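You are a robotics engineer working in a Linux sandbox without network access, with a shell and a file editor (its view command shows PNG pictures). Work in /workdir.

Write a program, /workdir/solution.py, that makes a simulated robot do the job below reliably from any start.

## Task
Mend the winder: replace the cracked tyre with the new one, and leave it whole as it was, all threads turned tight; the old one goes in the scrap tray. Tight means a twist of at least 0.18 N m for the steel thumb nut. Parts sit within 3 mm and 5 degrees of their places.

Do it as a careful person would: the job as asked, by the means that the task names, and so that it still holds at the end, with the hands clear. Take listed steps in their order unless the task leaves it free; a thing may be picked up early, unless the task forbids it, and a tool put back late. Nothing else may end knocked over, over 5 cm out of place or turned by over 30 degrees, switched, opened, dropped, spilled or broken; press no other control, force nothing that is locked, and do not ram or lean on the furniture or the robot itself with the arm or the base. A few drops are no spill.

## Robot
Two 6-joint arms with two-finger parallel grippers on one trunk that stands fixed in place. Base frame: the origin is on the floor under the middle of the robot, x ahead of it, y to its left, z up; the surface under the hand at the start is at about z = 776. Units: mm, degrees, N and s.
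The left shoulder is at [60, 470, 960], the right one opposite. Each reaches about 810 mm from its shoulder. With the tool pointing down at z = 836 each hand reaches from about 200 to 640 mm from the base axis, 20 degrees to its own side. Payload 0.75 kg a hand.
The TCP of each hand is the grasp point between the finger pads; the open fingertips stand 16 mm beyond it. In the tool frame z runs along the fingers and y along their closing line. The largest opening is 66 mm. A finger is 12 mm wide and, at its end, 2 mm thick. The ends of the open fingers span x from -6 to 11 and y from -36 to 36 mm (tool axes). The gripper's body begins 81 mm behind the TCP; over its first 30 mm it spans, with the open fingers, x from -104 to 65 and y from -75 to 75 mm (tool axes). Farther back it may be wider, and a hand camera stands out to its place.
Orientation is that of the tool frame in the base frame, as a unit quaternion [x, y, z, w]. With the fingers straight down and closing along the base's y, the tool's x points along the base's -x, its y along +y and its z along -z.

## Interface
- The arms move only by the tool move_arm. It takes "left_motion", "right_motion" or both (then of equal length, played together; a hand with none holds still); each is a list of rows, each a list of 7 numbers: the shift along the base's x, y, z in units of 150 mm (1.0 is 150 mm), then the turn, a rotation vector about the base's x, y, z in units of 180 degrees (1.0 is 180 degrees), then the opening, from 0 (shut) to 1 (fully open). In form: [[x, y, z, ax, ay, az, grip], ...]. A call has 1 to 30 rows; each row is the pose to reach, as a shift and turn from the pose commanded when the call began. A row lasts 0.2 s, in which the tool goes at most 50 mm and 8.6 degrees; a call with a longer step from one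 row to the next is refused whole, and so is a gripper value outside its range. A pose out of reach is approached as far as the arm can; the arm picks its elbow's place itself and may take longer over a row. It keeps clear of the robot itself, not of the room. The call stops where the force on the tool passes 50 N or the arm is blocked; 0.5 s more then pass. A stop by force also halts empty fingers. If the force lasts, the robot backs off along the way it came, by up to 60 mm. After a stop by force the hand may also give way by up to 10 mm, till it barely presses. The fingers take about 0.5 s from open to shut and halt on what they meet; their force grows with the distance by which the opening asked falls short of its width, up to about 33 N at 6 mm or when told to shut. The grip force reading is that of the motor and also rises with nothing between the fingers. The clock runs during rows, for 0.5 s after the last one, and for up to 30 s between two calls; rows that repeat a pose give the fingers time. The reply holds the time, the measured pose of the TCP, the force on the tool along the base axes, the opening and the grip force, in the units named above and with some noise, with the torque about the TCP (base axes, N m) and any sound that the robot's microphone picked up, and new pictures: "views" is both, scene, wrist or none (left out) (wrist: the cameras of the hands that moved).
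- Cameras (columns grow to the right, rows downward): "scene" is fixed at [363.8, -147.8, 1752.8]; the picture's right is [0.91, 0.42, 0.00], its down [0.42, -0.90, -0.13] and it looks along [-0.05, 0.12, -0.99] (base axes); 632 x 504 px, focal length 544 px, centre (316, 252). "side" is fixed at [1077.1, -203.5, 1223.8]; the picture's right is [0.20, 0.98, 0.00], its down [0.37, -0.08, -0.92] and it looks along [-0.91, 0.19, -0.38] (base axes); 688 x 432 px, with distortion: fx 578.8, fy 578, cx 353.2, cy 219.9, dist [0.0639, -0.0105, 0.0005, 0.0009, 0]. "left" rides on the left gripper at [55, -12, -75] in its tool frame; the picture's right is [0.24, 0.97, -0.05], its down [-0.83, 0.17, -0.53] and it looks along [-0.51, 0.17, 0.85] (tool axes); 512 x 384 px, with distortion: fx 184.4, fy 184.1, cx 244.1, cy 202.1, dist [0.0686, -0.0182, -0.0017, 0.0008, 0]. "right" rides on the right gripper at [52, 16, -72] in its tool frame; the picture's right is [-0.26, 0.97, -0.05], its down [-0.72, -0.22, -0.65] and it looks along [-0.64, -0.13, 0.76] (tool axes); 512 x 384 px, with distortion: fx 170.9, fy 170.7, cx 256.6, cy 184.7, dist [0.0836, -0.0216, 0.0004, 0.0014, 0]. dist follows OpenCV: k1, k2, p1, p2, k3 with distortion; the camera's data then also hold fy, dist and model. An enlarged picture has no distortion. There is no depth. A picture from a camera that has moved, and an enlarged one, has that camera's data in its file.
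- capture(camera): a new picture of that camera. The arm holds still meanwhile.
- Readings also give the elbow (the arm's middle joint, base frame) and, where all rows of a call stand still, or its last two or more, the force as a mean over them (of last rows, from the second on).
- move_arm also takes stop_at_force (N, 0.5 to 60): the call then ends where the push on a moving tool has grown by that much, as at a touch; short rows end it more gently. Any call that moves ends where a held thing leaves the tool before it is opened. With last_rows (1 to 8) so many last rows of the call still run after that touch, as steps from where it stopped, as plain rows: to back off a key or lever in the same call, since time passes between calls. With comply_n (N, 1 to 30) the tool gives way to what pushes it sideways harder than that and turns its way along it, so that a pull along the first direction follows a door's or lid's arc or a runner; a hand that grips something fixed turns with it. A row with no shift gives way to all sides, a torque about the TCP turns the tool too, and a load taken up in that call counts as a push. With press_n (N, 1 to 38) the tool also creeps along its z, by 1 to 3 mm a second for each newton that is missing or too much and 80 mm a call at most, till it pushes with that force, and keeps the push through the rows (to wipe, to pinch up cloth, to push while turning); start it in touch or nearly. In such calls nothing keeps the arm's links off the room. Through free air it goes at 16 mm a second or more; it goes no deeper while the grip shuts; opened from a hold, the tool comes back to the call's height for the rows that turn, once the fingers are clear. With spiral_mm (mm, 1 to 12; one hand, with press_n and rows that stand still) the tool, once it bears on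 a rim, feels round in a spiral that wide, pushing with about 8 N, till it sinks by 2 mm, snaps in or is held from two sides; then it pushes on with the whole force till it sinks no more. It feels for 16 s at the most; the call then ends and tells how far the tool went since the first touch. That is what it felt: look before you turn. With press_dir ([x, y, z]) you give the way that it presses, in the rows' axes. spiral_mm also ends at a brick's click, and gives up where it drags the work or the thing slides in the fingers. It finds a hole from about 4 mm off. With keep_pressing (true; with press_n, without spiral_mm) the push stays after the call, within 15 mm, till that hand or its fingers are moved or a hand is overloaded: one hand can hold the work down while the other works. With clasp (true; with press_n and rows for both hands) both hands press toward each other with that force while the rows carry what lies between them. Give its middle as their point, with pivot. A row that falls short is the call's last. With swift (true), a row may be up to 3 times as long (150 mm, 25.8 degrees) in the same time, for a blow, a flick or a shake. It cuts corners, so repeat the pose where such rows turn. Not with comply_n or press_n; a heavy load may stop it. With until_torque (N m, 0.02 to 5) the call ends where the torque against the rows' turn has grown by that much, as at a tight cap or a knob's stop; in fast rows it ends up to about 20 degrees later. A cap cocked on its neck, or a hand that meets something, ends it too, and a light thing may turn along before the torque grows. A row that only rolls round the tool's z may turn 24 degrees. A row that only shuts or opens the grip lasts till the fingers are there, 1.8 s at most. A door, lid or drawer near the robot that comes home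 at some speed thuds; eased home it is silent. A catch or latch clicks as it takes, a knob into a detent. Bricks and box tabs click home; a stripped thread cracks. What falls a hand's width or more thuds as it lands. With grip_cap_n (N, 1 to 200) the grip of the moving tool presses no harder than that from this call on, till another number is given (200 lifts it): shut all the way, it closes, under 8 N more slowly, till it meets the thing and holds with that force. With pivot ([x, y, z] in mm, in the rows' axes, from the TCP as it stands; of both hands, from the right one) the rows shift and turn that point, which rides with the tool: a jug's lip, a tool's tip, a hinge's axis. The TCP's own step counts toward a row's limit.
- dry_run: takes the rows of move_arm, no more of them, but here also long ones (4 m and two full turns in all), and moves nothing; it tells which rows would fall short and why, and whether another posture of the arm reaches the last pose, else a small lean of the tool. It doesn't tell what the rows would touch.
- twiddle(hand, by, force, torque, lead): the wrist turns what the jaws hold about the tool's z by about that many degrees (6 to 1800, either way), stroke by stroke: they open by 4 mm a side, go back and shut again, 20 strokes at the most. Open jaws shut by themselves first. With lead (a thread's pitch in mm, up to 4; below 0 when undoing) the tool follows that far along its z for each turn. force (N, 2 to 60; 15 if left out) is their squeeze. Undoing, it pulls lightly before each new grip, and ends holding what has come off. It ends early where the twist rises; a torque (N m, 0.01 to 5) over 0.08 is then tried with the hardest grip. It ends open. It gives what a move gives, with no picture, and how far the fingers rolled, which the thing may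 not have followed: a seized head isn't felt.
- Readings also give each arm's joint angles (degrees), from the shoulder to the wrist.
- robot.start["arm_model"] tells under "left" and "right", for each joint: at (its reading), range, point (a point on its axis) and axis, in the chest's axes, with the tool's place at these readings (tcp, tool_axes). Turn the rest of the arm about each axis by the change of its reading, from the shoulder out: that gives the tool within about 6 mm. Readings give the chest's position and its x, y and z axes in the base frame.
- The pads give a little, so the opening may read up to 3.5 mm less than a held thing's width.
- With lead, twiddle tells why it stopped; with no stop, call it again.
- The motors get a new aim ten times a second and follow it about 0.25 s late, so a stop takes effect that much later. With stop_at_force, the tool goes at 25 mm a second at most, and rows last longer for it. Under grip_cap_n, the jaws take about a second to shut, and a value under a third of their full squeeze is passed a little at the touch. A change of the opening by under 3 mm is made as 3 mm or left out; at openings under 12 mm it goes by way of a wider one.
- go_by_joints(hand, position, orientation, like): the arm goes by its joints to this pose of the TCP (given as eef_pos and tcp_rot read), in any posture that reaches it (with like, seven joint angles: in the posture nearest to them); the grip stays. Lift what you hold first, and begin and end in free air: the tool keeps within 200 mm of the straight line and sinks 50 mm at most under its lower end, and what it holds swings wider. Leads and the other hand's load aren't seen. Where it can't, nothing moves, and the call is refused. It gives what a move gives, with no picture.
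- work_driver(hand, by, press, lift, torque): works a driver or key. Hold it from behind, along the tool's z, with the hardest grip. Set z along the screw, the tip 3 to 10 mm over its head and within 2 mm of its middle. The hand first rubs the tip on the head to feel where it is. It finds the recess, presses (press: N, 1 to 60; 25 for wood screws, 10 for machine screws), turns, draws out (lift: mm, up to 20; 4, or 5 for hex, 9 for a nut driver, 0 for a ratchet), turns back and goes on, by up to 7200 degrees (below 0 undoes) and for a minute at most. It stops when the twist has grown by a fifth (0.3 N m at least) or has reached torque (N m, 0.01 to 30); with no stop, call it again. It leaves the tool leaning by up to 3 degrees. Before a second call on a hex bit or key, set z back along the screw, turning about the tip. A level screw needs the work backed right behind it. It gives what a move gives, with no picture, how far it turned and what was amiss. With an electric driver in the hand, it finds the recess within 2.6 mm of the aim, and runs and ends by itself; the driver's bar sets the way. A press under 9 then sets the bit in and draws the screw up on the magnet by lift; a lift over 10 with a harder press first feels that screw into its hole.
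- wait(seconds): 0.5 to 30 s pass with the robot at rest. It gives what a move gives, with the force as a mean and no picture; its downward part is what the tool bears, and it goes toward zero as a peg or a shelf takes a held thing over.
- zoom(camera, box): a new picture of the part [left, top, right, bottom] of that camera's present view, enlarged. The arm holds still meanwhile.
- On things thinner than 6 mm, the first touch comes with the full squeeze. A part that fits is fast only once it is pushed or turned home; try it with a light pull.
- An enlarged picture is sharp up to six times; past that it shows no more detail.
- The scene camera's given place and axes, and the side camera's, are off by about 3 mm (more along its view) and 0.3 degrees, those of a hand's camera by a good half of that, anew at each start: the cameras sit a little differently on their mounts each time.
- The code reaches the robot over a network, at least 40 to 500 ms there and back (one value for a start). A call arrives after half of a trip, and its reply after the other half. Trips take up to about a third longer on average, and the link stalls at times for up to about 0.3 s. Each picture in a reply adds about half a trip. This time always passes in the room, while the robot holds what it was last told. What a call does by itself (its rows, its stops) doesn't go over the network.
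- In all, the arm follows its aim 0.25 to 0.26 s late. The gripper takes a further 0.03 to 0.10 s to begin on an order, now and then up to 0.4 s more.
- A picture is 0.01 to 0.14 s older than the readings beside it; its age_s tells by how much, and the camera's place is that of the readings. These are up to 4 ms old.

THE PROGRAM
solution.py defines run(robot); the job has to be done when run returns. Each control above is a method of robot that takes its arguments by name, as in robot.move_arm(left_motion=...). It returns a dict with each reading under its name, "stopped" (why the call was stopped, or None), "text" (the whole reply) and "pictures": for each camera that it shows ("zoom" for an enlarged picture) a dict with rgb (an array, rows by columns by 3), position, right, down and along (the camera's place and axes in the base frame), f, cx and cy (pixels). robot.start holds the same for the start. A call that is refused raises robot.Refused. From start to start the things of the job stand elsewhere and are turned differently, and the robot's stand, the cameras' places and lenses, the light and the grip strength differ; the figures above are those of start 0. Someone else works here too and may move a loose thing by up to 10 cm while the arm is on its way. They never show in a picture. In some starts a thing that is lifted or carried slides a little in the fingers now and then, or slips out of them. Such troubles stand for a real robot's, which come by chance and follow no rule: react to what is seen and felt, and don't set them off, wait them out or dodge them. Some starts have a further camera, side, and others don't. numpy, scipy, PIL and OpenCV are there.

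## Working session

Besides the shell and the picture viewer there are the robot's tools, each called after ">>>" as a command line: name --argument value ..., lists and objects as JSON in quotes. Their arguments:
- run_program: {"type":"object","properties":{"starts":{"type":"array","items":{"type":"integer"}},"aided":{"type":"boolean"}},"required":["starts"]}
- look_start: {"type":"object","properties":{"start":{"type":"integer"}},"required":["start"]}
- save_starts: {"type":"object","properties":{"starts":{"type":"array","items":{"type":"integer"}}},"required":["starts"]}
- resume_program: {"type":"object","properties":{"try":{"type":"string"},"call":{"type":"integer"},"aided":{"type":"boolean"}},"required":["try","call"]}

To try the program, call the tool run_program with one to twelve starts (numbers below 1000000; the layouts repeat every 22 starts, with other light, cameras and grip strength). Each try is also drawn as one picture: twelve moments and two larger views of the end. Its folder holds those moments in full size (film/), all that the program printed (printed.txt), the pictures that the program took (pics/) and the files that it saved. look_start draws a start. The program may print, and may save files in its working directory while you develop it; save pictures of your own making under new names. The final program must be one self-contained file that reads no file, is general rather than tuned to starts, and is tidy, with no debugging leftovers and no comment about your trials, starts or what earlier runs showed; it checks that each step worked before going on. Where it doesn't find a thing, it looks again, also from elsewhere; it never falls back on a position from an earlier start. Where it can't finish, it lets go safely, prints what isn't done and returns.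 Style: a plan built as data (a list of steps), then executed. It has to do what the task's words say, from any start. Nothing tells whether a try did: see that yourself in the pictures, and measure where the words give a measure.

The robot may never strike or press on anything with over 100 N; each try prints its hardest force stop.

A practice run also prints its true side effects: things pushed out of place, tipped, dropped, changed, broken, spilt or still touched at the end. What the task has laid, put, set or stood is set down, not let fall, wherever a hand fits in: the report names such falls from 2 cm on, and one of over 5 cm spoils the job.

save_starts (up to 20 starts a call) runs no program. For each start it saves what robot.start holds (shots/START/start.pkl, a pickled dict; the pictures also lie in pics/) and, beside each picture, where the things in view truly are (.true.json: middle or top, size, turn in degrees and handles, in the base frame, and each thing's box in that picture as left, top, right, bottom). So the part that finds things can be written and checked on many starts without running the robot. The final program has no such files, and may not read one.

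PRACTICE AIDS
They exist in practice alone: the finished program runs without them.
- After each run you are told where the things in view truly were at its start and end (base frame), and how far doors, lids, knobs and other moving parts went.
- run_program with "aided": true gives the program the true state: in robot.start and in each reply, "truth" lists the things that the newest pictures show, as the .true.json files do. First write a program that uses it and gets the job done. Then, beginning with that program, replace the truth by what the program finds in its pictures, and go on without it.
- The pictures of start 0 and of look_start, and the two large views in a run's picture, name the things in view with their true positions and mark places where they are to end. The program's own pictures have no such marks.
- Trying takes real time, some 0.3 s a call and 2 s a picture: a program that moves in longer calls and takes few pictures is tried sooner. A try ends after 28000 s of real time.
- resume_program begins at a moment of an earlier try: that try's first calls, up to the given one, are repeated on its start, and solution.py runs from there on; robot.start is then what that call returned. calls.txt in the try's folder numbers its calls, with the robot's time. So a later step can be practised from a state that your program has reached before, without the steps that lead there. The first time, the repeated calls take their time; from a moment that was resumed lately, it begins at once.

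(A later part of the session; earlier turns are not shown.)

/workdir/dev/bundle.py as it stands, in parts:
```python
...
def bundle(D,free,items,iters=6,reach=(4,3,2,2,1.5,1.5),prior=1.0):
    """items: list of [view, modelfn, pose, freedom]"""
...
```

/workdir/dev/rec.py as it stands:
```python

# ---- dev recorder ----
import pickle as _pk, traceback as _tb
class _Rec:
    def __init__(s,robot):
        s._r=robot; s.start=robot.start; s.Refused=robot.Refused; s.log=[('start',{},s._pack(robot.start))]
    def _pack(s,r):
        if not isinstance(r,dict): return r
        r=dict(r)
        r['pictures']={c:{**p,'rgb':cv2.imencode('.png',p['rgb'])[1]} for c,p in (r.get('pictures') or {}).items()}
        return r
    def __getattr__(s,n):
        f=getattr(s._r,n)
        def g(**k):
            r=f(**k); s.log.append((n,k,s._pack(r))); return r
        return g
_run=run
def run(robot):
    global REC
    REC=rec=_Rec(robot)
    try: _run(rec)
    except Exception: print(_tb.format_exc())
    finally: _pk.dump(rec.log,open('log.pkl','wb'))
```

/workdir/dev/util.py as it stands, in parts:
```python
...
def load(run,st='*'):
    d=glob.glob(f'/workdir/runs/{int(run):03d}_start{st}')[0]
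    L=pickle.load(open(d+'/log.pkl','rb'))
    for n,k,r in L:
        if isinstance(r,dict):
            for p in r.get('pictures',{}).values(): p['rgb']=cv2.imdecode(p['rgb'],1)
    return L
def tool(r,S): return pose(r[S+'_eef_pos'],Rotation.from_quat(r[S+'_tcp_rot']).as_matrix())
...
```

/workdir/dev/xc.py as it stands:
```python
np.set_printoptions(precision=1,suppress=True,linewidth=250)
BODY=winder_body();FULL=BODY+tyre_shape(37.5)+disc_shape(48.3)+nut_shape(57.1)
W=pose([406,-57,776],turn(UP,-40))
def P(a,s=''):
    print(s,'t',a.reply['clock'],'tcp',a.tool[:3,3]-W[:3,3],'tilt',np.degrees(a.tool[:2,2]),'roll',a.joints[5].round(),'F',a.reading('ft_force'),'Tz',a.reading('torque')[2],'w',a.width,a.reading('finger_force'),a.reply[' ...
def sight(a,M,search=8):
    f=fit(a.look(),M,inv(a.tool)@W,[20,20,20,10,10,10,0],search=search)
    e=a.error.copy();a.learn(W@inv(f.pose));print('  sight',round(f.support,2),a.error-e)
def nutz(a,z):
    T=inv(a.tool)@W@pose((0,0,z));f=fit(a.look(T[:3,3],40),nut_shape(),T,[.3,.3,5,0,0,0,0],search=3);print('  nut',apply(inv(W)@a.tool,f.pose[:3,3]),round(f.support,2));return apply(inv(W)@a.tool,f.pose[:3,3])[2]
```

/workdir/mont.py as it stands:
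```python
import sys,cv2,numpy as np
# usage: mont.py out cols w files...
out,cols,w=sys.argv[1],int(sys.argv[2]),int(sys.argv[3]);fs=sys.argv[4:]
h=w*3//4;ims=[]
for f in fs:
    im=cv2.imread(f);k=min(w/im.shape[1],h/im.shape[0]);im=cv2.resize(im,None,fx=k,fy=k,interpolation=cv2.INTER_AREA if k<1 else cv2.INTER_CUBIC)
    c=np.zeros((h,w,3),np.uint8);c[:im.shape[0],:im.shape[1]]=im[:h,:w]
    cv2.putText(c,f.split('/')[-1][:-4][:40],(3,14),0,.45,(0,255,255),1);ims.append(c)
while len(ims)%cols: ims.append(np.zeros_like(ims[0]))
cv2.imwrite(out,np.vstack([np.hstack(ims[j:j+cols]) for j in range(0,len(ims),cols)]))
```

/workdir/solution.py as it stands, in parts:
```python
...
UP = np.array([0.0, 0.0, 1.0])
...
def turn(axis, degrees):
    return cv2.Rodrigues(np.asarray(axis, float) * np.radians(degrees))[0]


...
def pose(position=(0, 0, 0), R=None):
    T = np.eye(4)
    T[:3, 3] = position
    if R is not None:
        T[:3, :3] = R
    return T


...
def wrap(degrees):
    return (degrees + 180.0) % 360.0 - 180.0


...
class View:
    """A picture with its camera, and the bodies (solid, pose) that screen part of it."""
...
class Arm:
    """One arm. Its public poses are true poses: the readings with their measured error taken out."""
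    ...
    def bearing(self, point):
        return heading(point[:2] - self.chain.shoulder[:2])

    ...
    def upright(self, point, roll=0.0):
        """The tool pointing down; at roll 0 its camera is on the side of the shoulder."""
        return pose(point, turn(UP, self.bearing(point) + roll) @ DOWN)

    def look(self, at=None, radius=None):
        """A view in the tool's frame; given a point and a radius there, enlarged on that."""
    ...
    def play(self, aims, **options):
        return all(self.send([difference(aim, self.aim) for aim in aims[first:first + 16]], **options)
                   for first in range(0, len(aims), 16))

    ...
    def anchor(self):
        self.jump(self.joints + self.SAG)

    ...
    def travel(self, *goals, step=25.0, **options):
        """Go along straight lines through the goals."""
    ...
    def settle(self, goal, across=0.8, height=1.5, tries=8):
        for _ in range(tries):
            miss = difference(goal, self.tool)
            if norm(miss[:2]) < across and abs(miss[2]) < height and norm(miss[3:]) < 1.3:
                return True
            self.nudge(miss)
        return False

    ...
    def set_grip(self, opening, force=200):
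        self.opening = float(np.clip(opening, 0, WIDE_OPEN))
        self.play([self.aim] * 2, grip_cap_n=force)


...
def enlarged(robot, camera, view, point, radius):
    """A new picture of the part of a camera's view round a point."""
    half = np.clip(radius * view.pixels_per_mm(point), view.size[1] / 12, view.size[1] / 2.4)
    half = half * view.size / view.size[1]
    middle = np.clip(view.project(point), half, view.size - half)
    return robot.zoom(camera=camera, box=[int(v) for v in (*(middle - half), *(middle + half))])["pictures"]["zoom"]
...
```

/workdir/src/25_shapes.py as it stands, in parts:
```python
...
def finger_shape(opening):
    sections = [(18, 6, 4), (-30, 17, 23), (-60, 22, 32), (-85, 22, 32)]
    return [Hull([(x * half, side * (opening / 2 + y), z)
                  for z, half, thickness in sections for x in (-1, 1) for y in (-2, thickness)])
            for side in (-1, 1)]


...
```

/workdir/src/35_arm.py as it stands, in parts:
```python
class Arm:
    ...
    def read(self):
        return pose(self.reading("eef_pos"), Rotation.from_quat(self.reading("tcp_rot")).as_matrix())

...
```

View /workdir/m.png

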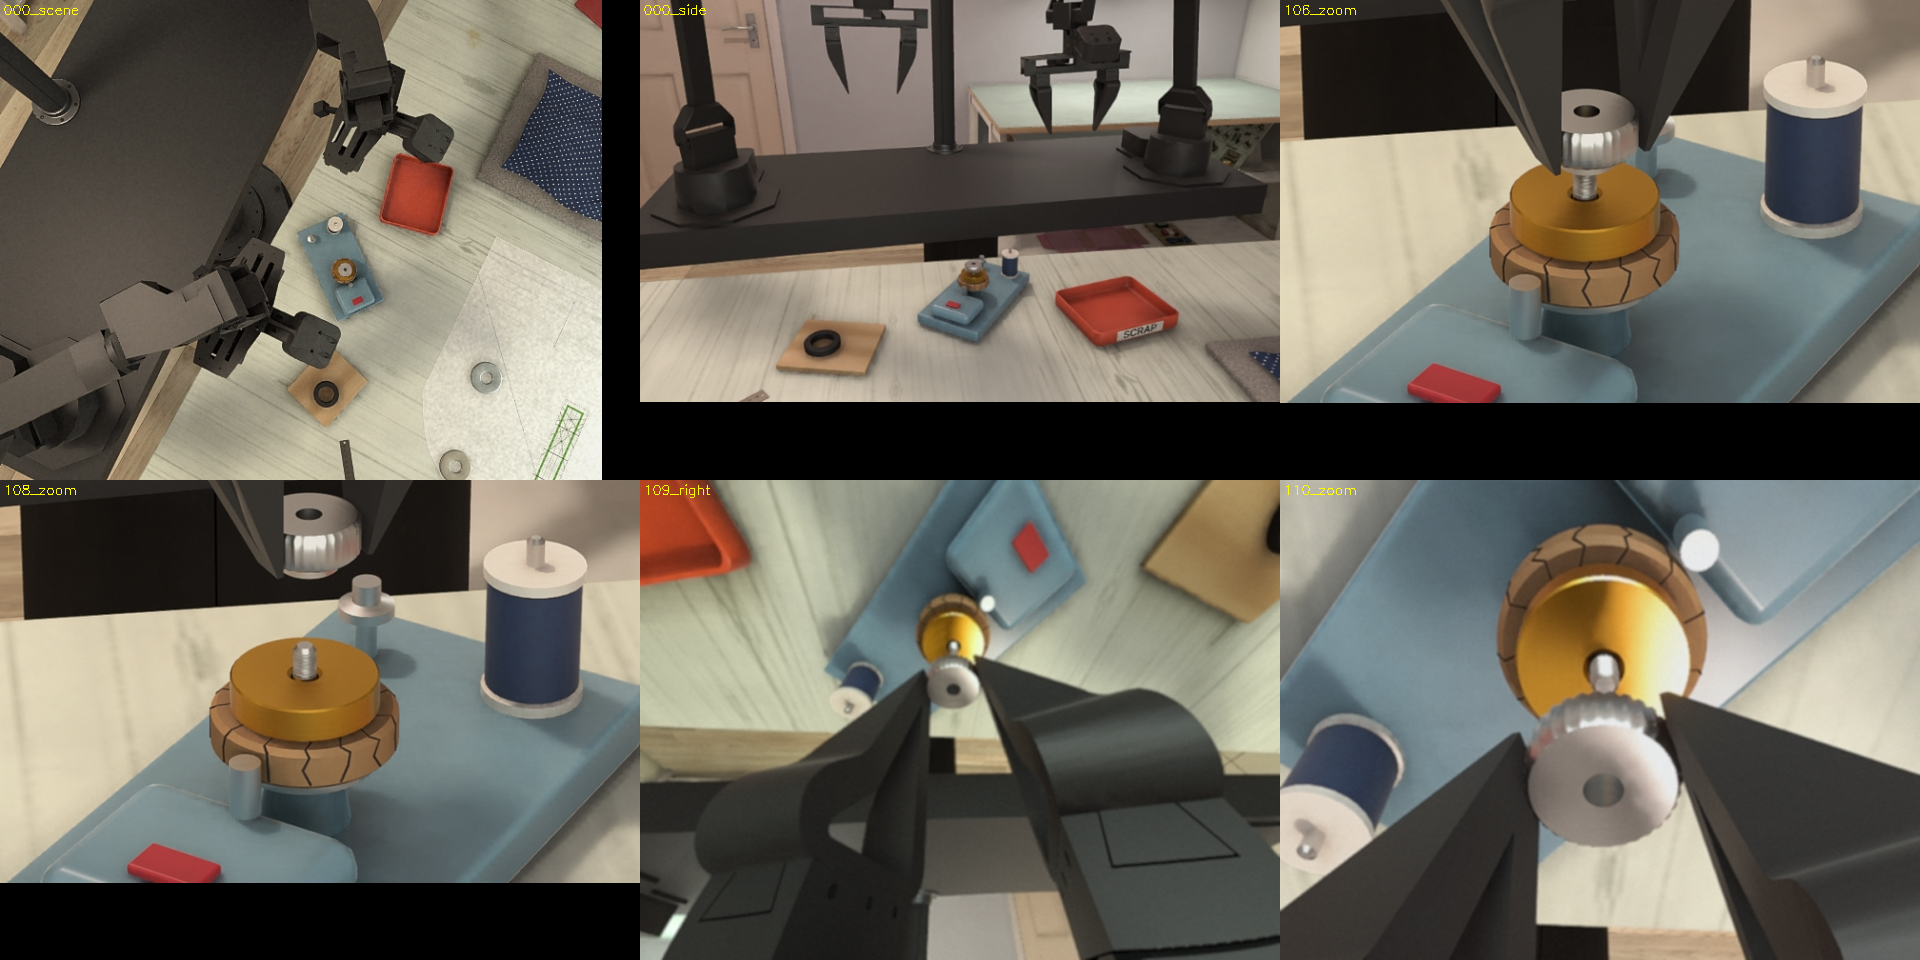

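```bash
cd /workdir && tail -5 runs/010_start0/calls.txt | cut -c1-200; cat > dev/x.py <<'E'
def run(robot):
    import os,pickle
    print(os.getcwd(),list(robot.start.keys()),list(robot.start['pictures']),os.path.exists('/workdir/shots/0/start.pkl'))
E
cat src/*.py dev/xc.py dev/x.py dev/rec.py > solution.py; python3 -c "
import json
for t in json.load(open('shots/0/pics/000_side.true.json')): print(t)" | cut -c1-330
```

```text
86 136.7 s zoom
87 138.6 s move_arm
88 138.9 s zoom
89 139.3 s capture
90 139.7 s zoom
time_s
things
```

>>> resume_program --try "010_start0" --call 107 --aided true

```text
refused: call: 1 to 90 in that try
```

>>> resume_program --try "010_start0" --call 87 --aided true

```text
start 0: the program ran to its end; ended at 139 s after 0 calls; force stops 0; side effects: bw nut is still touched; picture: runs/011_start0/film.png
truly, at the start (base frame, mm): table bobbin winder middle [397.0, -50.0, 808.0], turned -40.0 degrees; new tyre middle [471.0, -271.0, 789.0], turned 9.0 degrees; brass clamp disc middle [406.0, -57.0, 829.0], turned -40.0 degrees; steel thumb nut middle [406.0, -57.0, 840.0], turned -40.0 degrees; cracked tyre middle [406.0, -57.0, 819.0], turned -40.0 degrees; scrap top [472.0, 136.0, 780.0], turned 100.0 degrees; scrap tray middle [472.0, 136.0, 787.0], turned 100.0 degrees; spare tyre board middle [467.0, -257.0, 779.0], turned 72.0 degrees
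truly, at the end (base frame, mm): table bobbin winder middle [395.0, -53.0, 808.0], turned -42.0 degrees; new tyre middle [471.0, -271.0, 789.0], turned 9.0 degrees; brass clamp disc middle [404.0, -61.0, 829.0], turned -42.0 degrees; steel thumb nut middle [403.0, -60.0, 869.0], turned 124.0 degrees; cracked tyre middle [404.0, -61.0, 819.0], turned -42.0 degrees; scrap top [472.0, 136.0, 780.0], turned 100.0 degrees; scrap tray middle [472.0, 136.0, 787.0], turned 100.0 degrees; spare tyre board middle [467.0, -257.0, 779.0], turned 72.0 degrees; steel washer middle [727.0, -121.0, 778.0], turned 116.0 degrees; paper ball middle [385.0, 682.0, 787.0], turned -42.0 degrees; steel washer middle [736.0, -289.0, 778.0], turned 46.0 degrees
/workdir/runs/011_start0 ['stopped', 'text', 'clock', 'left_eef_pos', 'left_tcp_rot', 'left_ft_force', 'left_torque', 'left_grip_width', 'left_finger_force', 'left_joint angles', 'left_elbow', 'right_eef_pos', 'right_tcp_rot', 'right_ft_force', 'right_torque', 'right_grip_width', 'right_finger_force', 'right_joint angles', 'right_elbow', "right joints allow a turn about the tool's z of", 'chest position', 'chest axes', 'truth', 'pictures', 'arm_model'] [] True
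```

```bash
cd /workdir && cat >> dev/xc.py <<'E'
def resumed(robot,side,n=0):
    import pickle
    now=robot.start;robot.start=pickle.load(open(f'/workdir/shots/{n}/start.pkl','rb'))
    a=Arm(robot,side);a.reply=now;a.aim=a.read
    return a,View(robot.start['pictures']['side'])
def truth(r,*names):
    for t in r.get('truth') or []:
        if any(n in t['name'] for n in names): print('   T',t['name'],t.get('centre'),t.get('yaw'),t.get('tilt'),t.get('foot_top_z'))
E
cat > dev/x.py <<'E'
def run(robot):
    global W
    W=pose([404,-61,776],turn(UP,-42))
    a,side=resumed(robot,'right');a.opening=0;a.mount=pose((2,-1.4,-.3))@a.mount
    a.anchor();c=W[:3,3]
    snap=lambda p=c+[0,0,55]:enlarged(robot,'side',side,p,45)
    sight(a,BODY,25);sight(a,BODY)
    spot=np.array([350,-180,776.])
    a.travel(a.upright(c+[0,0,120],0));sight(a,BODY)
    a.travel(a.upright(spot+[0,0,120],0),a.upright(spot+[0,0,45],0));P(a,'hover');sight(a,BODY);P(a)
    a.travel(a.upright(spot+[0,0,8],0),step=3,stop_at_force=6);P(a,'touch');print(a.reply['text'])
    snap(spot);a.look()
    a.play([a.aim]);P(a,'rest')
    a.set_grip(50);P(a,'open');snap(spot)
    a.travel(a.upright(spot+[0,0,60],0),step=10);P(a,'up');a.look()
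    # disc
    roll=wrap(-42-a.bearing(c));print('roll',roll)
    G=lambda z:a.upright(c+[0,0,z],roll)@pose((-3.5,0,0))
    a.travel(a.upright(spot+[0,0,110],0),G(110),G(90));sight(a,BODY);a.settle(G(88));sight(a,BODY)
    a.travel(G(67),step=5);a.settle(G(66));P(a,'at disc');snap()
    a.set_grip(0,20);P(a,'grip');sight(a,BODY);a.look((0,0,15),45)
    for z in (68,71,75,80,90,110):
        a.travel(G(z),step=5);P(a,f'lift {z}')
    snap();a.look();a.look((0,0,25),45)
    spot=np.array([345,-250,776.])
    a.travel(a.upright(spot+[0,0,120],0),a.upright(spot+[0,0,45],0));P(a,'hover')
    a.travel(a.upright(spot+[0,0,8],0),step=3,stop_at_force=6);P(a,'touch')
    snap(spot);a.set_grip(60);P(a,'open');a.travel(a.upright(spot+[0,0,60],0),step=10);a.look()
    a.travel(a.upright(spot+[0,0,110],0),G(110),G(85));sight(a,BODY);a.settle(G(83));sight(a,BODY)
    enlarged(robot,'side',side,c+[0,0,45],30);a.look((0,0,40),45)
E
cat src/*.py dev/xc.py dev/x.py dev/rec.py > solution.py
```

```text
(no output)
```

>>> resume_program --try "010_start0" --call 87 --aided true

```text
start 0: the program ran to its end; ended at 202 s after 50 calls; force stops 0; side effects: none; picture: runs/012_start0/film.png
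truly, at the start (base frame, mm): table bobbin winder middle [397.0, -50.0, 808.0], turned -40.0 degrees; new tyre middle [471.0, -271.0, 789.0], turned 9.0 degrees; brass clamp disc middle [406.0, -57.0, 829.0], turned -40.0 degrees; steel thumb nut middle [406.0, -57.0, 840.0], turned -40.0 degrees; cracked tyre middle [406.0, -57.0, 819.0], turned -40.0 degrees; scrap top [472.0, 136.0, 780.0], turned 100.0 degrees; scrap tray middle [472.0, 136.0, 787.0], turned 100.0 degrees; spare tyre board middle [467.0, -257.0, 779.0], turned 72.0 degrees
truly, at the end (base frame, mm): table bobbin winder middle [395.0, -53.0, 808.0], turned -42.0 degrees; new tyre middle [471.0, -271.0, 789.0], turned 9.0 degrees; brass clamp disc middle [341.0, -251.0, 780.0], turned 38.0 degrees; steel thumb nut middle [312.0, -179.0, 782.0], turned -57.0 degrees; cracked tyre middle [403.0, -62.0, 819.0], turned -42.0 degrees; scrap top [472.0, 136.0, 780.0], turned 100.0 degrees; spare tyre board middle [467.0, -257.0, 779.0], turned 72.0 degrees; scrap tray middle [472.0, 136.0, 787.0], turned 100.0 degrees; steel washer middle [727.0, -121.0, 778.0], turned 116.0 degrees; paper ball middle [385.0, 682.0, 787.0], turned -42.0 degrees; steel washer middle [736.0, -289.0, 778.0], turned 46.0 degrees
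: [349.4, -182.9, 822.4]
right_tcp_rot: [-0.371, 0.928, 0.019, -0.017]
right_ft_force: [-3.2, -3.8, -3.3]
right_torque: [0.31, -0.24, -0.07]
right_grip_width: 23.1
right_finger_force: 19.1
right_joint angles: [43.5, 24.1, 0.0, 104.6, 3.4, 52.4, -2.2]
right_elbow: [188.2, -348.0, 1209.9]
right joints allow a turn about the tool's z of: [170.0, -170.0]
chest position: [-0.2, -0.0, 960.0]
chest axes: [[1.0, 0.0, 0.0], [0.0, 1.0, 0.0], [0.0, 0.0, 1.0]]
stopped in row 3 (right hand): the force on the tool changed by as much as was asked; the commanded pose now lies on the row's line, as far along as the tool got
rest t 154.2 tcp [ -54.4 -120.    41. ] tilt [0.1 0.9] roll -2.0 F [-6.8 -5.5 -2.6] Tz 0.01 w 23.1 19.0  
open t 155.6 tcp [ -53.9 -119.6   41.4] tilt [0.1 0.9] roll -2.0 F [-6.8 -6.8 -1.5] Tz 0.02 w 50.2 0.0  
up t 157.2 tcp [ -51.7 -114.4   71. ] tilt [1.2 0.9] roll 1.0 F [ 0.7 -1.1 -8.6] Tz -0.03 w 50.2 0.0  
roll -91.92409697497695
  sight 0.79 [ 0.6  0.   1.8 -1.4  1.9 -1.4]
  sight 0.79 [-0.  -0.2  0.3  0.1  0.   0.1]
at disc t 169.9 tcp [ 3.2 -2.3 66.1] tilt [-0.1 -0.1] roll 91.0 F [5.3 6.  0.3] Tz 0.04 w 50.2 0.0  
grip t 172.1 tcp [ 2.6 -2.4 64.4] tilt [-0.2 -0.2] roll 91.0 F [6.6 6.9 0.8] Tz -0.02 w 35.6 18.3  
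  sight 0.77 [-0.1  0.2  0.1 -0.   0.1  0.3]
lift 68 t 174.1 tcp [ 2.6 -2.4 64.3] tilt [-0.1 -0.2] roll 91.0 F [15.9 17.1 -2.1] Tz 0.08 w 35.6 19.3  
lift 71 t 175.3 tcp [ 2.6 -2.8 66.3] tilt [-0.2 -0.3] roll 91.0 F [ 1.8  0.6 -9.5] Tz -0.02 w 35.6 18.4  
lift 75 t 176.5 tcp [ 2.3 -2.7 70.3] tilt [-0.1 -0.2] roll 91.0 F [ 1.5  2.  -8.8] Tz -0.02 w 35.6 18.5  
lift 80 t 177.7 tcp [ 2.4 -3.2 75.9] tilt [-0.3 -0.3] roll 91.0 F [ 1.1  0.8 -9.3] Tz 0.03 w 35.6 18.5  
lift 90 t 179.1 tcp [ 1.6 -4.  84.5] tilt [-0.5 -0.5] roll 91.0 F [-0.6 -0.6 -9.5] Tz 0.01 w 35.6 18.2  
lift 110 t 181.2 tcp [  2.2  -2.7 105.4] tilt [-0.6 -0.5] roll 91.0 F [-0.4 -0.1 -8.3] Tz -0.03 w 35.6 18.7  
hover t 186.4 tcp [ -57.7 -187.6   47.7] tilt [0.4 0.1] roll -3.0 F [2.9 1.1 4.9] Tz 0.06 w 35.6 18.7  
touch t 190.2 tcp [ -58.5 -188.2   14.1] tilt [ 0.3 -0.1] roll -4.0 F [ 0.4 -0.1 -2.1] Tz -0.05 w 35.6 18.6 stopped in row 14 (right hand): the force on the tool changed by as much as was asked; the commanded pose now lies on the row's line, as far along as the tool got 
open t 192.1 tcp [ -60.5 -188.5   14. ] tilt [-0.2 -0.3] roll -4.0 F [-2.  -1.3 -0.6] Tz -0.07 w 59.7 0.2  
  sight 0.82 [ 0.5  0.5 -0.4 -0.1 -0.2 -0.1]
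  sight 0.82 [-0.1 -0.6  0.   0.1  0.2 -0.1]
```

```bash
cd /workdir && P=runs/012_start0/pics; ls $P | grep png | tr '\n' ' '; head -12 runs/012_start0/printed.txt | cut -c1-200; python3 mont.py m.png 3 640 $(ls $P/*zoom.png | tail -7) $(ls $P/*right.png | tail -4 | head -2)
```

```text
111_right.png 112_right.png 116_right.png 118_right.png 120_zoom.png 122_right.png 125_zoom.png 127_right.png 130_right.png 135_right.png 138_zoom.png 141_right.png 142_zoom.png 150_zoom.png 151_right.png 152_zoom.png 156_zoom.png 159_right.png 161_right.png 163_right.png 165_zoom.png 166_zoom.png   sight 0.76 [ 2.1  1.2 -3.5 -3.  -0.3  1.7]
  sight 0.76 [-0.2  0.1 -0.  -0.1  0.   0. ]
  sight 0.78 [ 1.6 -0.1  0.4  0.  -0.1 -0.3]
hover t 150.4 tcp [ -52.3 -116.7   47.5] tilt [0.2 0. ] roll -3.0 F [1.3 2.8 4.3] Tz 0.05 w 23.1 18.9  
  sight 0.65 [-0.8 -0.5 -2.5  0.9 -1.6  1.6]
 t 150.4 tcp [ -52.5 -117.6   45. ] tilt [0.6 1.7] roll -3.0 F [1.3 2.8 4.3] Tz 0.05 w 23.1 18.9  
touch t 152.3 tcp [ -53.2 -119.4   40.8] tilt [0.3 1.1] roll -2.0 F [-3.2 -3.8 -3.3] Tz -0.07 w 23.1 19.1 stopped in row 3 (right hand): the force on the tool changed by as much as was asked; the comm
clock: 152.3
left_eef_pos: [328.8, 378.0, 1027.8]
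left_tcp_rot: [0.001, 1.0, -0.004, 0.011]
left_ft_force: [-2.8, 0.3, -1.4]
left_torque: [0.01, -0.11, 0.0]
```

View /workdir/m.png

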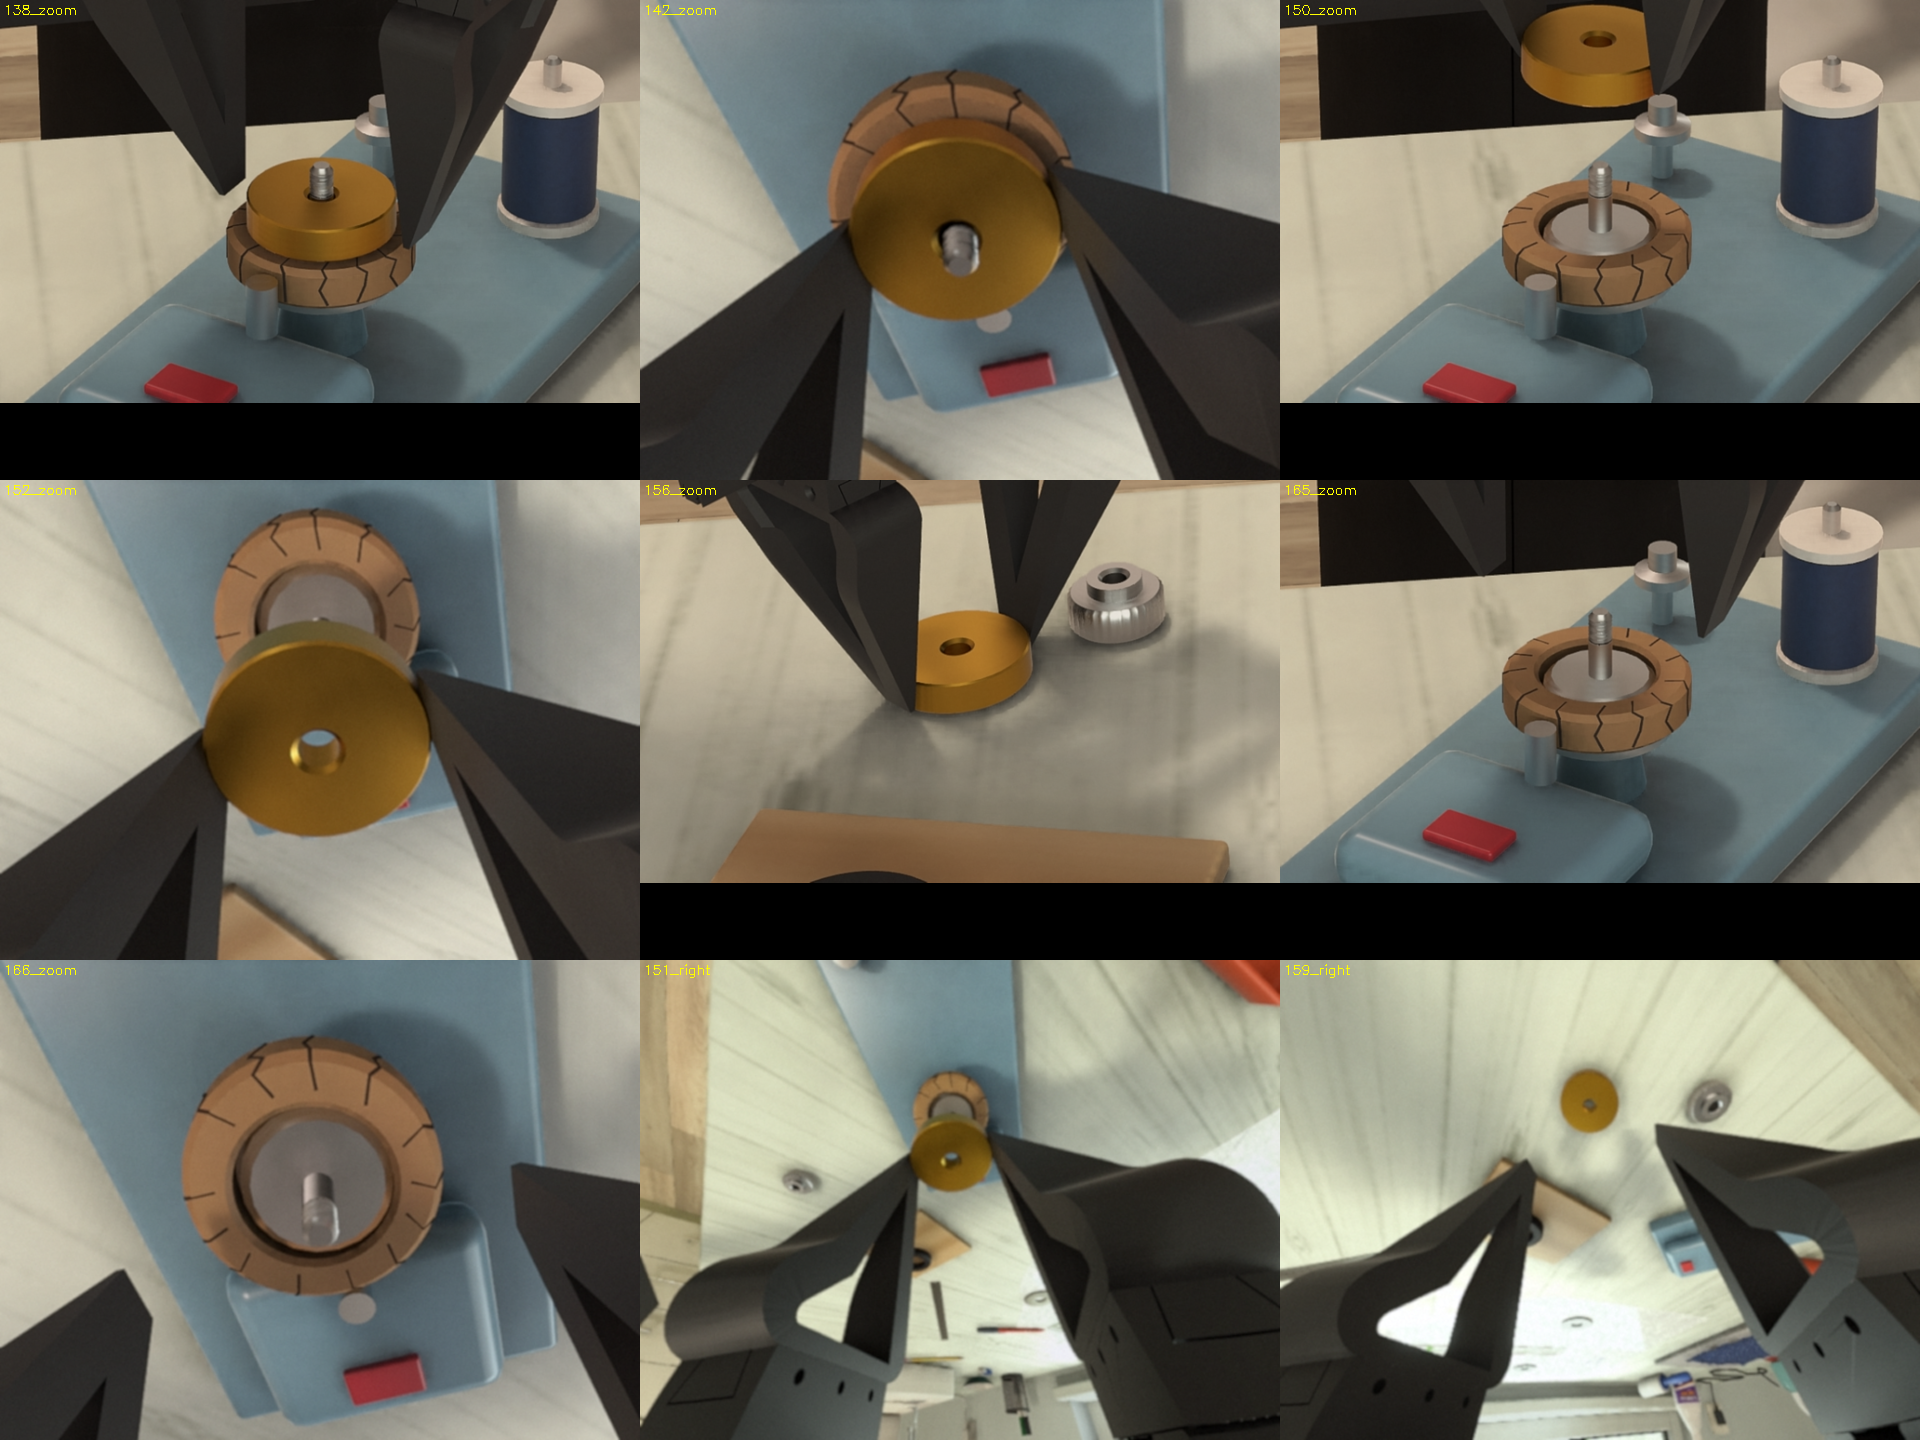

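```bash
cd /workdir && tail -3 runs/012_start0/calls.txt; cat > dev/x.py <<'E'
def run(robot):
    global W
    W=pose([403.5,-61.5,776],turn(UP,-42))
    a,side=resumed(robot,'right');a.opening=60;a.mount=pose((2,-1.4,-.3))@a.mount
    a.anchor();c=W[:3,3]
    snap=lambda p=c+[0,0,50],r=35:enlarged(robot,'side',side,p,r)
    sight(a,BODY,25);sight(a,BODY)
    roll=wrap(-42-a.bearing(c));print('roll',roll)
    G=lambda z:a.upright(c+[0,0,z],roll)@pose((-3.5,0,0))
    a.settle(G(80));sight(a,BODY)
    a.travel(G(55),step=5);a.settle(G(54));P(a,'at tyre');snap()
    a.set_grip(0,8);P(a,'grip');a.look((0,0,15),45)
    a.set_grip(0,15);P(a,'grip');a.look((0,0,15),45);snap()
    for z in (58,61,64,67,70,75,90,110):
        a.travel(G(z),step=5);P(a,f'lift {z}')
    snap();a.look();a.look((0,0,25),45)
    a.set_grip(0,30);P(a,'grip');a.look((0,0,25),45)
    spot=np.array([350,-330,776.])
    a.travel(a.upright(spot+[0,0,110],0),a.upright(spot+[0,0,30],0));P(a,'hover')
    for z in range(28,6,-2):
        a.play([pose((0,0,-2))@a.aim]);P(a,f'down {z}')
    snap(spot);a.set_grip(62);P(a,'open');a.travel(a.upright(spot+[0,0,60],0),step=10);a.look()
    a.travel(a.upright(spot+[0,0,110],0),G(110),G(85));sight(a,BODY);a.settle(G(83));sight(a,BODY)
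    enlarged(robot,'side',side,c+[0,0,45],30);a.look((0,0,40),45)
    a.travel(G(60),step=5);sight(a,BODY);a.look((0,0,15),35);a.travel(G(110))
    spot=np.array([471,-271,784.])
    a.travel(a.upright(spot+[0,0,100],0),a.upright(spot+[0,0,50],0));a.look();a.look((0,0,45),45);snap(spot)
E
cat src/*.py dev/xc.py dev/x.py dev/rec.py > solution.py
```

```text
135 200.2 s capture
136 200.9 s zoom
137 201.3 s zoom
```

>>> resume_program --try "012_start0" --call 137 --aided true

```text
start 0: the program ran to its end; ended at 262 s after 56 calls; force stops 0; side effects: none; picture: runs/013_start0/film.png
truly, at the start (base frame, mm): table bobbin winder middle [397.0, -50.0, 808.0], turned -40.0 degrees; new tyre middle [471.0, -271.0, 789.0], turned 9.0 degrees; brass clamp disc middle [406.0, -57.0, 829.0], turned -40.0 degrees; steel thumb nut middle [406.0, -57.0, 840.0], turned -40.0 degrees; cracked tyre middle [406.0, -57.0, 819.0], turned -40.0 degrees; scrap top [472.0, 136.0, 780.0], turned 100.0 degrees; scrap tray middle [472.0, 136.0, 787.0], turned 100.0 degrees; spare tyre board middle [467.0, -257.0, 779.0], turned 72.0 degrees
truly, at the end (base frame, mm): 
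.03 w 45.2 13.0  
lift 58 t 214.4 tcp [ 2.7 -2.9 54.1] tilt [-0.5 -0.3] roll 90.0 F [ 4.2  6.1 -8.7] Tz -0.02 w 45.2 12.3  
lift 61 t 215.7 tcp [ 2.6 -3.  54.3] tilt [-0.5 -0.3] roll 90.0 F [  5.1   5.1 -11.8] Tz -0.06 w 45.2 12.7  
lift 64 t 216.9 tcp [ 1.9 -3.5 57.3] tilt [-0.5 -0.6] roll 91.0 F [ 5.3  6.1 -8. ] Tz 0.0 w 45.2 12.0  
lift 67 t 218.2 tcp [ 2.6 -3.1 64.1] tilt [-0.2 -0.3] roll 91.0 F [-1.7 -1.6 -7.4] Tz -0.02 w 45.2 13.1  
lift 70 t 219.3 tcp [ 2.6 -3.2 67.2] tilt [-0.2 -0.3] roll 91.0 F [ 3.6  4.2 -6. ] Tz 0.0 w 45.2 12.6  
lift 75 t 220.6 tcp [ 3.5 -2.2 73.4] tilt [0.2 0.2] roll 91.0 F [ 5.4  7.3 -4.9] Tz -0.05 w 45.2 12.5  
lift 90 t 222.1 tcp [ 2.3 -3.1 86.4] tilt [-0.2 -0.2] roll 91.0 F [ 0.  -2.3 -8.1] Tz 0.01 w 45.2 12.6  
lift 110 t 223.9 tcp [  1.8  -3.3 106.8] tilt [-0.2 -0.2] roll 91.0 F [-0.7 -1.1 -8.2] Tz -0.02 w 45.2 12.4  
grip t 226.5 tcp [  2.7  -3.5 110.1] tilt [-0.2 -0.2] roll 91.0 F [-1.9 -2.7 -6.9] Tz -0.07 w 44.9 32.1  
hover t 230.8 tcp [ -52.3 -267.6   32.2] tilt [0.4 0.2] roll -5.0 F [1.9 1.9 5.5] Tz 0.07 w 44.9 31.3  
down 28 t 231.8 tcp [ -52.2 -267.7   31. ] tilt [0.4 0.2] roll -5.0 F [1.9 1.6 6.7] Tz 0.07 w 44.9 31.5  
down 26 t 232.9 tcp [ -52.9 -268.1   28.3] tilt [0.4 0.2] roll -5.0 F [1.8 2.  6. ] Tz 0.09 w 44.9 31.5  
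down 24 t 233.8 tcp [ -53.2 -268.6   26.1] tilt [0.2 0.1] roll -5.0 F [-1.2  1.3  5.6] Tz 0.07 w 44.9 31.5  
down 22 t 234.8 tcp [ -52.6 -268.    24.1] tilt [0.3 0.1] roll -5.0 F [0.8 0.8 6.1] Tz 0.08 w 44.9 31.1  
down 20 t 235.8 tcp [ -52.2 -267.8   21.4] tilt [0.4 0.2] roll -5.0 F [2.4 1.8 5.8] Tz 0.06 w 44.9 31.8  
down 18 t 236.8 tcp [ -52.1 -267.6   19.7] tilt [0.4 0.2] roll -5.0 F [2.5 0.5 6.7] Tz 0.09 w 44.9 31.0  
down 16 t 237.8 tcp [ -52.6 -268.    17.4] tilt [0.2 0.1] roll -5.0 F [-0.3 -0.3  5.5] Tz 0.06 w 44.9 31.7  
down 14 t 238.7 tcp [ -52.4 -268.3   14.9] tilt [0.2 0.1] roll -5.0 F [-1.4 -0.1  6.7] Tz 0.08 w 44.9 31.6  
down 12 t 239.7 tcp [ -52.3 -268.3   14.9] tilt [0.1 0. ] roll -5.0 F [-2.8  0.5 10.3] Tz 0.06 w 44.9 32.0  
down 10 t 240.7 tcp [ -51.7 -268.2   14.5] tilt [0.3 0.2] roll -5.0 F [-1.4  0.9 15.4] Tz 0.01 w 44.9 31.8  
down 8 t 241.7 tcp [ -51.2 -268.1   13.9] tilt [0.5 0.4] roll -6.0 F [-1.7  0.8 20.6] Tz 0.03 w 44.9 31.9  
open t 243.5 tcp [ -52.9 -263.5   13.9] tilt [0.5 0.7] roll -5.0 F [-6.9  4.6 21.7] Tz -0.09 w 60.1 0.0  
  sight 0.86 [ 1.4  0.5 -0.2 -0.1 -0.1  0.3]
  sight 0.86 [-0.8 -0.5 -1.   0.2 -0.1 -0.2]
  sight 0.84 [ 0.3 -0.1  0.9 -0.1  0.1  0.2]
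```

```bash
cd /workdir && P=runs/013_start0/pics; head -7 runs/013_start0/printed.txt | cut -c1-200; python3 mont.py m.png 4 480 $(ls $P/*zoom.png | tail -12)
```

```text
  sight 0.83 [ 2.4  0.9 -3.6 -3.6 -0.   1.9]
  sight 0.84 [ 0.1 -0.1 -0.   0.   0.1 -0. ]
roll -91.93061190338675
  sight 0.83 [ 0.3  0.4  0.1  0.  -0.1 -0. ]
at tyre t 208.4 tcp [ 2.6 -1.6 55.3] tilt [-0.2 -0.3] roll 91.0 F [-0.9  0.6  3.8] Tz 0.0 w 59.7 0.0  
grip t 211.0 tcp [ 3.4 -2.1 54.1] tilt [-0.2 -0.1] roll 90.0 F [-3.8 -5.4  2.7] Tz -0.03 w 45.5 8.7  
grip t 212.6 tcp [ 3.4 -2.1 54.1] tilt [-0.2 -0.1] roll 90.0 F [-5.4 -4.2  2.8] Tz -0.03 w 45.2 13.0  
```

View /workdir/m.png

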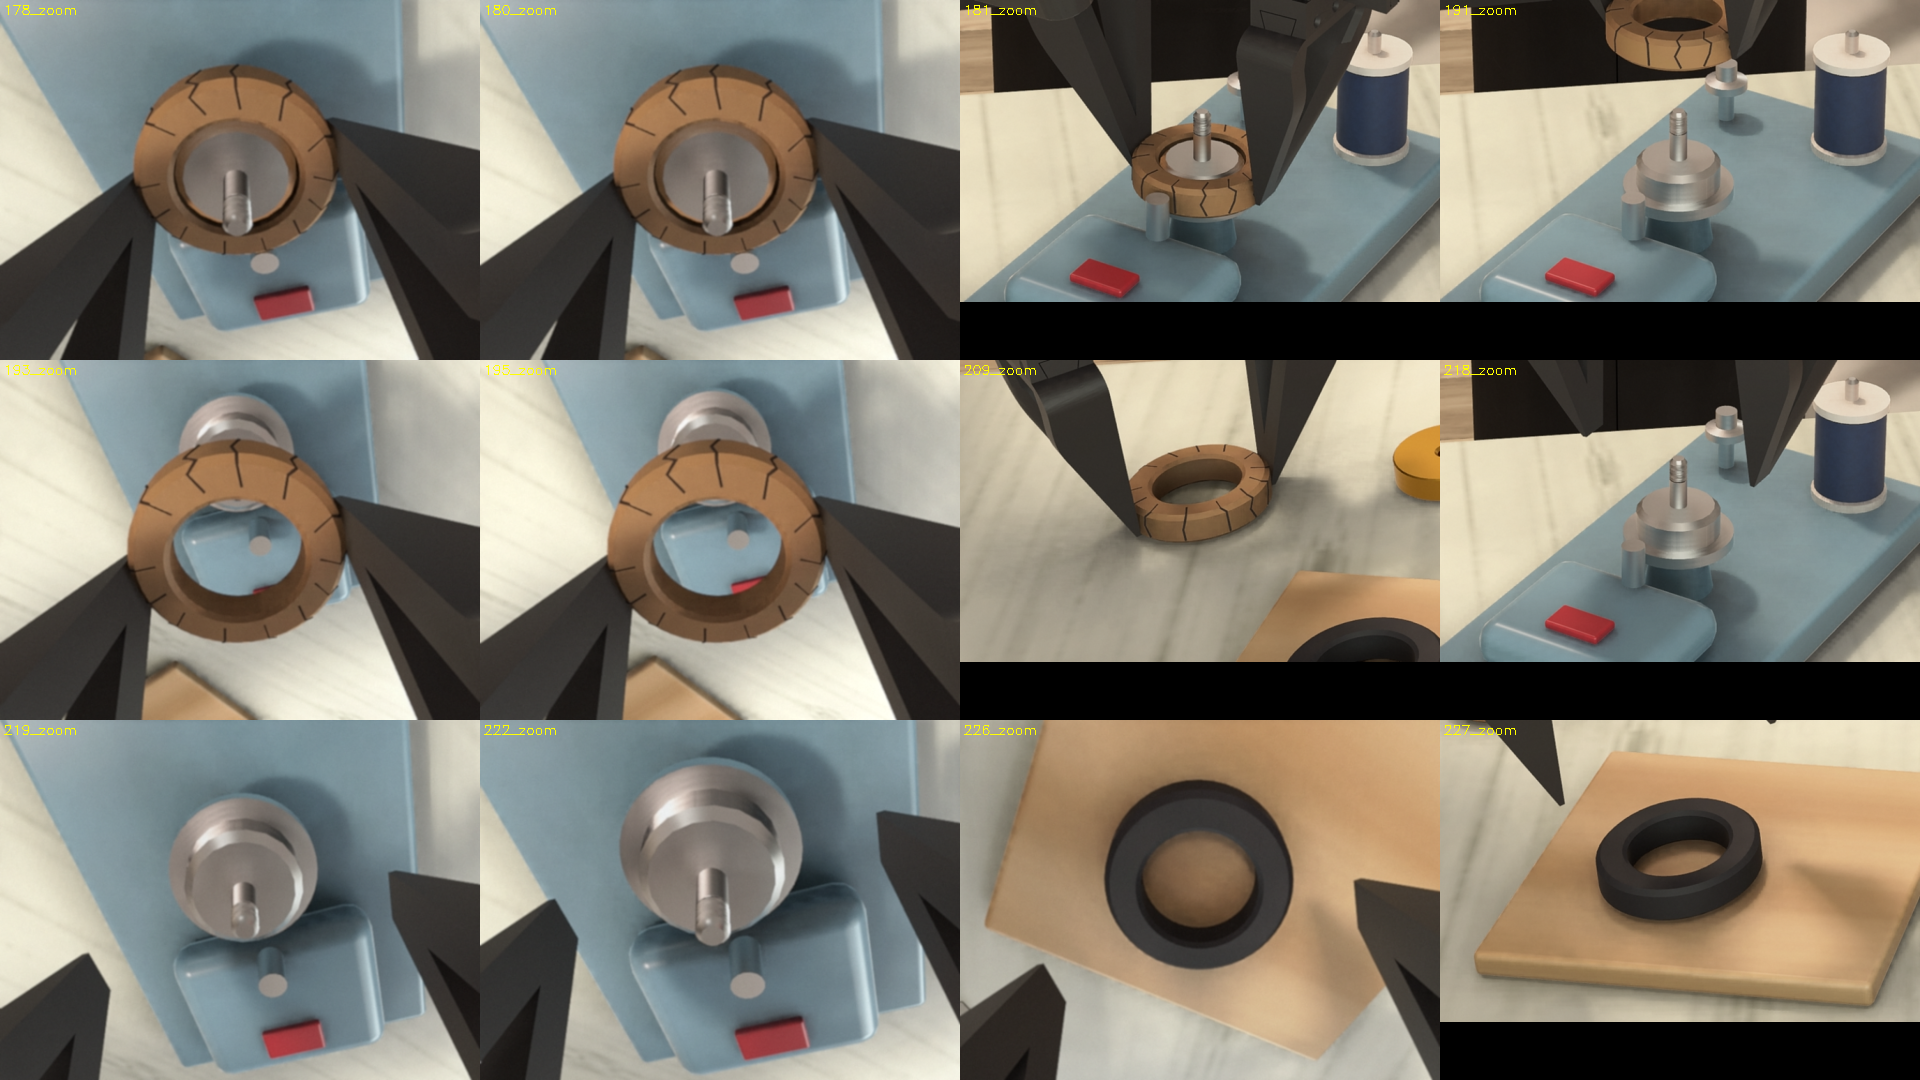

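```bash
cd /workdir && cat > dev/m3.py <<'E'
exec(open('dev/util.py').read());exec(open('dev/bundle.py').read())
import pickle
S=pickle.load(open('shots/0/start.pkl','rb'))
for t in json.load(open('shots/0/pics/000_side.true.json'))['things']: print({k:t[k] for k in t if k in('name','centre','size','foot_top_z','middle')})
p=S['pictures']['right'];mount=pose((2,-1.4,-.3))@inv(tool(S,'right'))@pose(p['position'],np.array([p[n] for n in('right','down','along')]).T)
def hv(r,w):
    p=list(r['pictures'].values())[0]
    return View({**p,**dict(zip(("right","down","along","position"),mount[:3].T))},[(f,np.eye(4)) for f in finger_shape(w)])
def pics(run):
    out=[];w=66;T=None
    for n,k,r in load(run):
        if 'right_grip_width' in r: w=r['right_grip_width'];T=tool(r,'right')
        if n in('zoom','capture'): out.append((n,k['camera'],hv(r,w) if k['camera']=='right' else View(list(r['pictures'].values())[0]),T))
    return out
A=pics(13);B=pics(12);C=pics(10)
if __name__=='__main__':
  for i,a in enumerate(A):print(i,a[0],a[1],a[3][:3,3])
  for i,a in enumerate(B):print(i,a[0],a[1],a[3][:3,3])
E
python3 dev/m3.py
```

```text
{'name': 'table bobbin winder', 'centre': [397.0, -50.0, 808.0], 'size': [182.0, 96.0, 65.0], 'foot_top_z': [776.0, 841.0]}
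{'name': 'new tyre', 'centre': [471.0, -271.0, 789.0], 'size': [46.0, 46.0, 11.0], 'foot_top_z': [783.0, 794.0]}
{'name': 'brass clamp disc', 'centre': [406.0, -57.0, 829.0], 'size': [36.0, 36.0, 9.0], 'foot_top_z': [824.0, 833.0]}
{'name': 'steel thumb nut', 'centre': [406.0, -57.0, 840.0], 'size': [25.0, 25.0, 13.0], 'foot_top_z': [833.0, 846.0]}
{'name': 'cracked tyre', 'centre': [406.0, -57.0, 819.0], 'size': [46.0, 46.0, 11.0], 'foot_top_z': [814.0, 824.0]}
{'name': 'scrap', 'size': [129.0, 108.0]}
{'name': 'scrap tray', 'centre': [472.0, 136.0, 787.0], 'size': [136.0, 114.0, 23.0], 'foot_top_z': [775.0, 799.0]}
{'name': 'spare tyre board', 'centre': [467.0, -257.0, 779.0], 'size': [114.0, 99.0, 8.0], 'foot_top_z': [775.0, 783.0]}
0 capture right [404.2 -67.5 857.9]
1 capture right [404.2 -67.5 857.9]
2 capture right [405.1 -66.3 859.8]
3 zoom side [405.2 -66.  834.9]
4 zoom right [406.  -66.5 833.7]
5 zoom right [406.  -66.5 833.7]
6 zoom side [406.  -66.5 833.7]
7 zoom side [404.4 -67.7 886.4]
8 capture right [404.4 -67.7 886.4]
9 zoom right [404.4 -67.7 886.4]
10 zoom right [405.3 -67.9 889.7]
11 zoom side [ 350.3 -331.9  793.5]
12 capture right [ 347.4 -333.3  843.4]
13 capture right [407.1 -65.9 866.8]
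14 capture right [404.6 -68.4 861.3]
15 zoom side [404.6 -68.4 861.3]
16 zoom right [404.6 -68.4 861.3]
17 capture right [406.1 -67.8 840.6]
18 zoom right [406.1 -67.8 840.6]
19 capture right [ 471.4 -272.7  840. ]
20 zoom right [ 471.4 -272.7  840. ]
21 zoom side [ 471.4 -272.7  840. ]
0 capture right [402.7 -62.2 884.1]
1 capture right [402.7 -62.2 884.1]
2 capture right [401.9 -64.5 890.8]
3 capture right [ 350.1 -181.1  826.6]
4 zoom side [ 349.4 -182.9  822.4]
5 capture right [ 349.4 -182.9  822.4]
6 zoom side [ 348.7 -183.1  823. ]
7 capture right [ 350.9 -177.9  852.6]
8 capture right [407.6 -60.2 881.5]
9 capture right [404.9 -66.4 868.4]
10 zoom side [405.5 -66.2 845.7]
11 capture right [404.9 -66.3 844. ]
12 zoom right [404.9 -66.3 844. ]
13 zoom side [404.7 -66.6 884.9]
14 capture right [404.7 -66.6 884.9]
15 zoom right [404.7 -66.6 884.9]
16 zoom side [ 343.4 -251.7  793.6]
17 capture right [ 346.3 -250.7  849.5]
18 capture right [407.9 -65.9 871.2]
19 capture right [405.2 -66.9 862.8]
20 zoom side [405.2 -66.9 862.8]
21 zoom right [405.2 -66.9 862.8]
```

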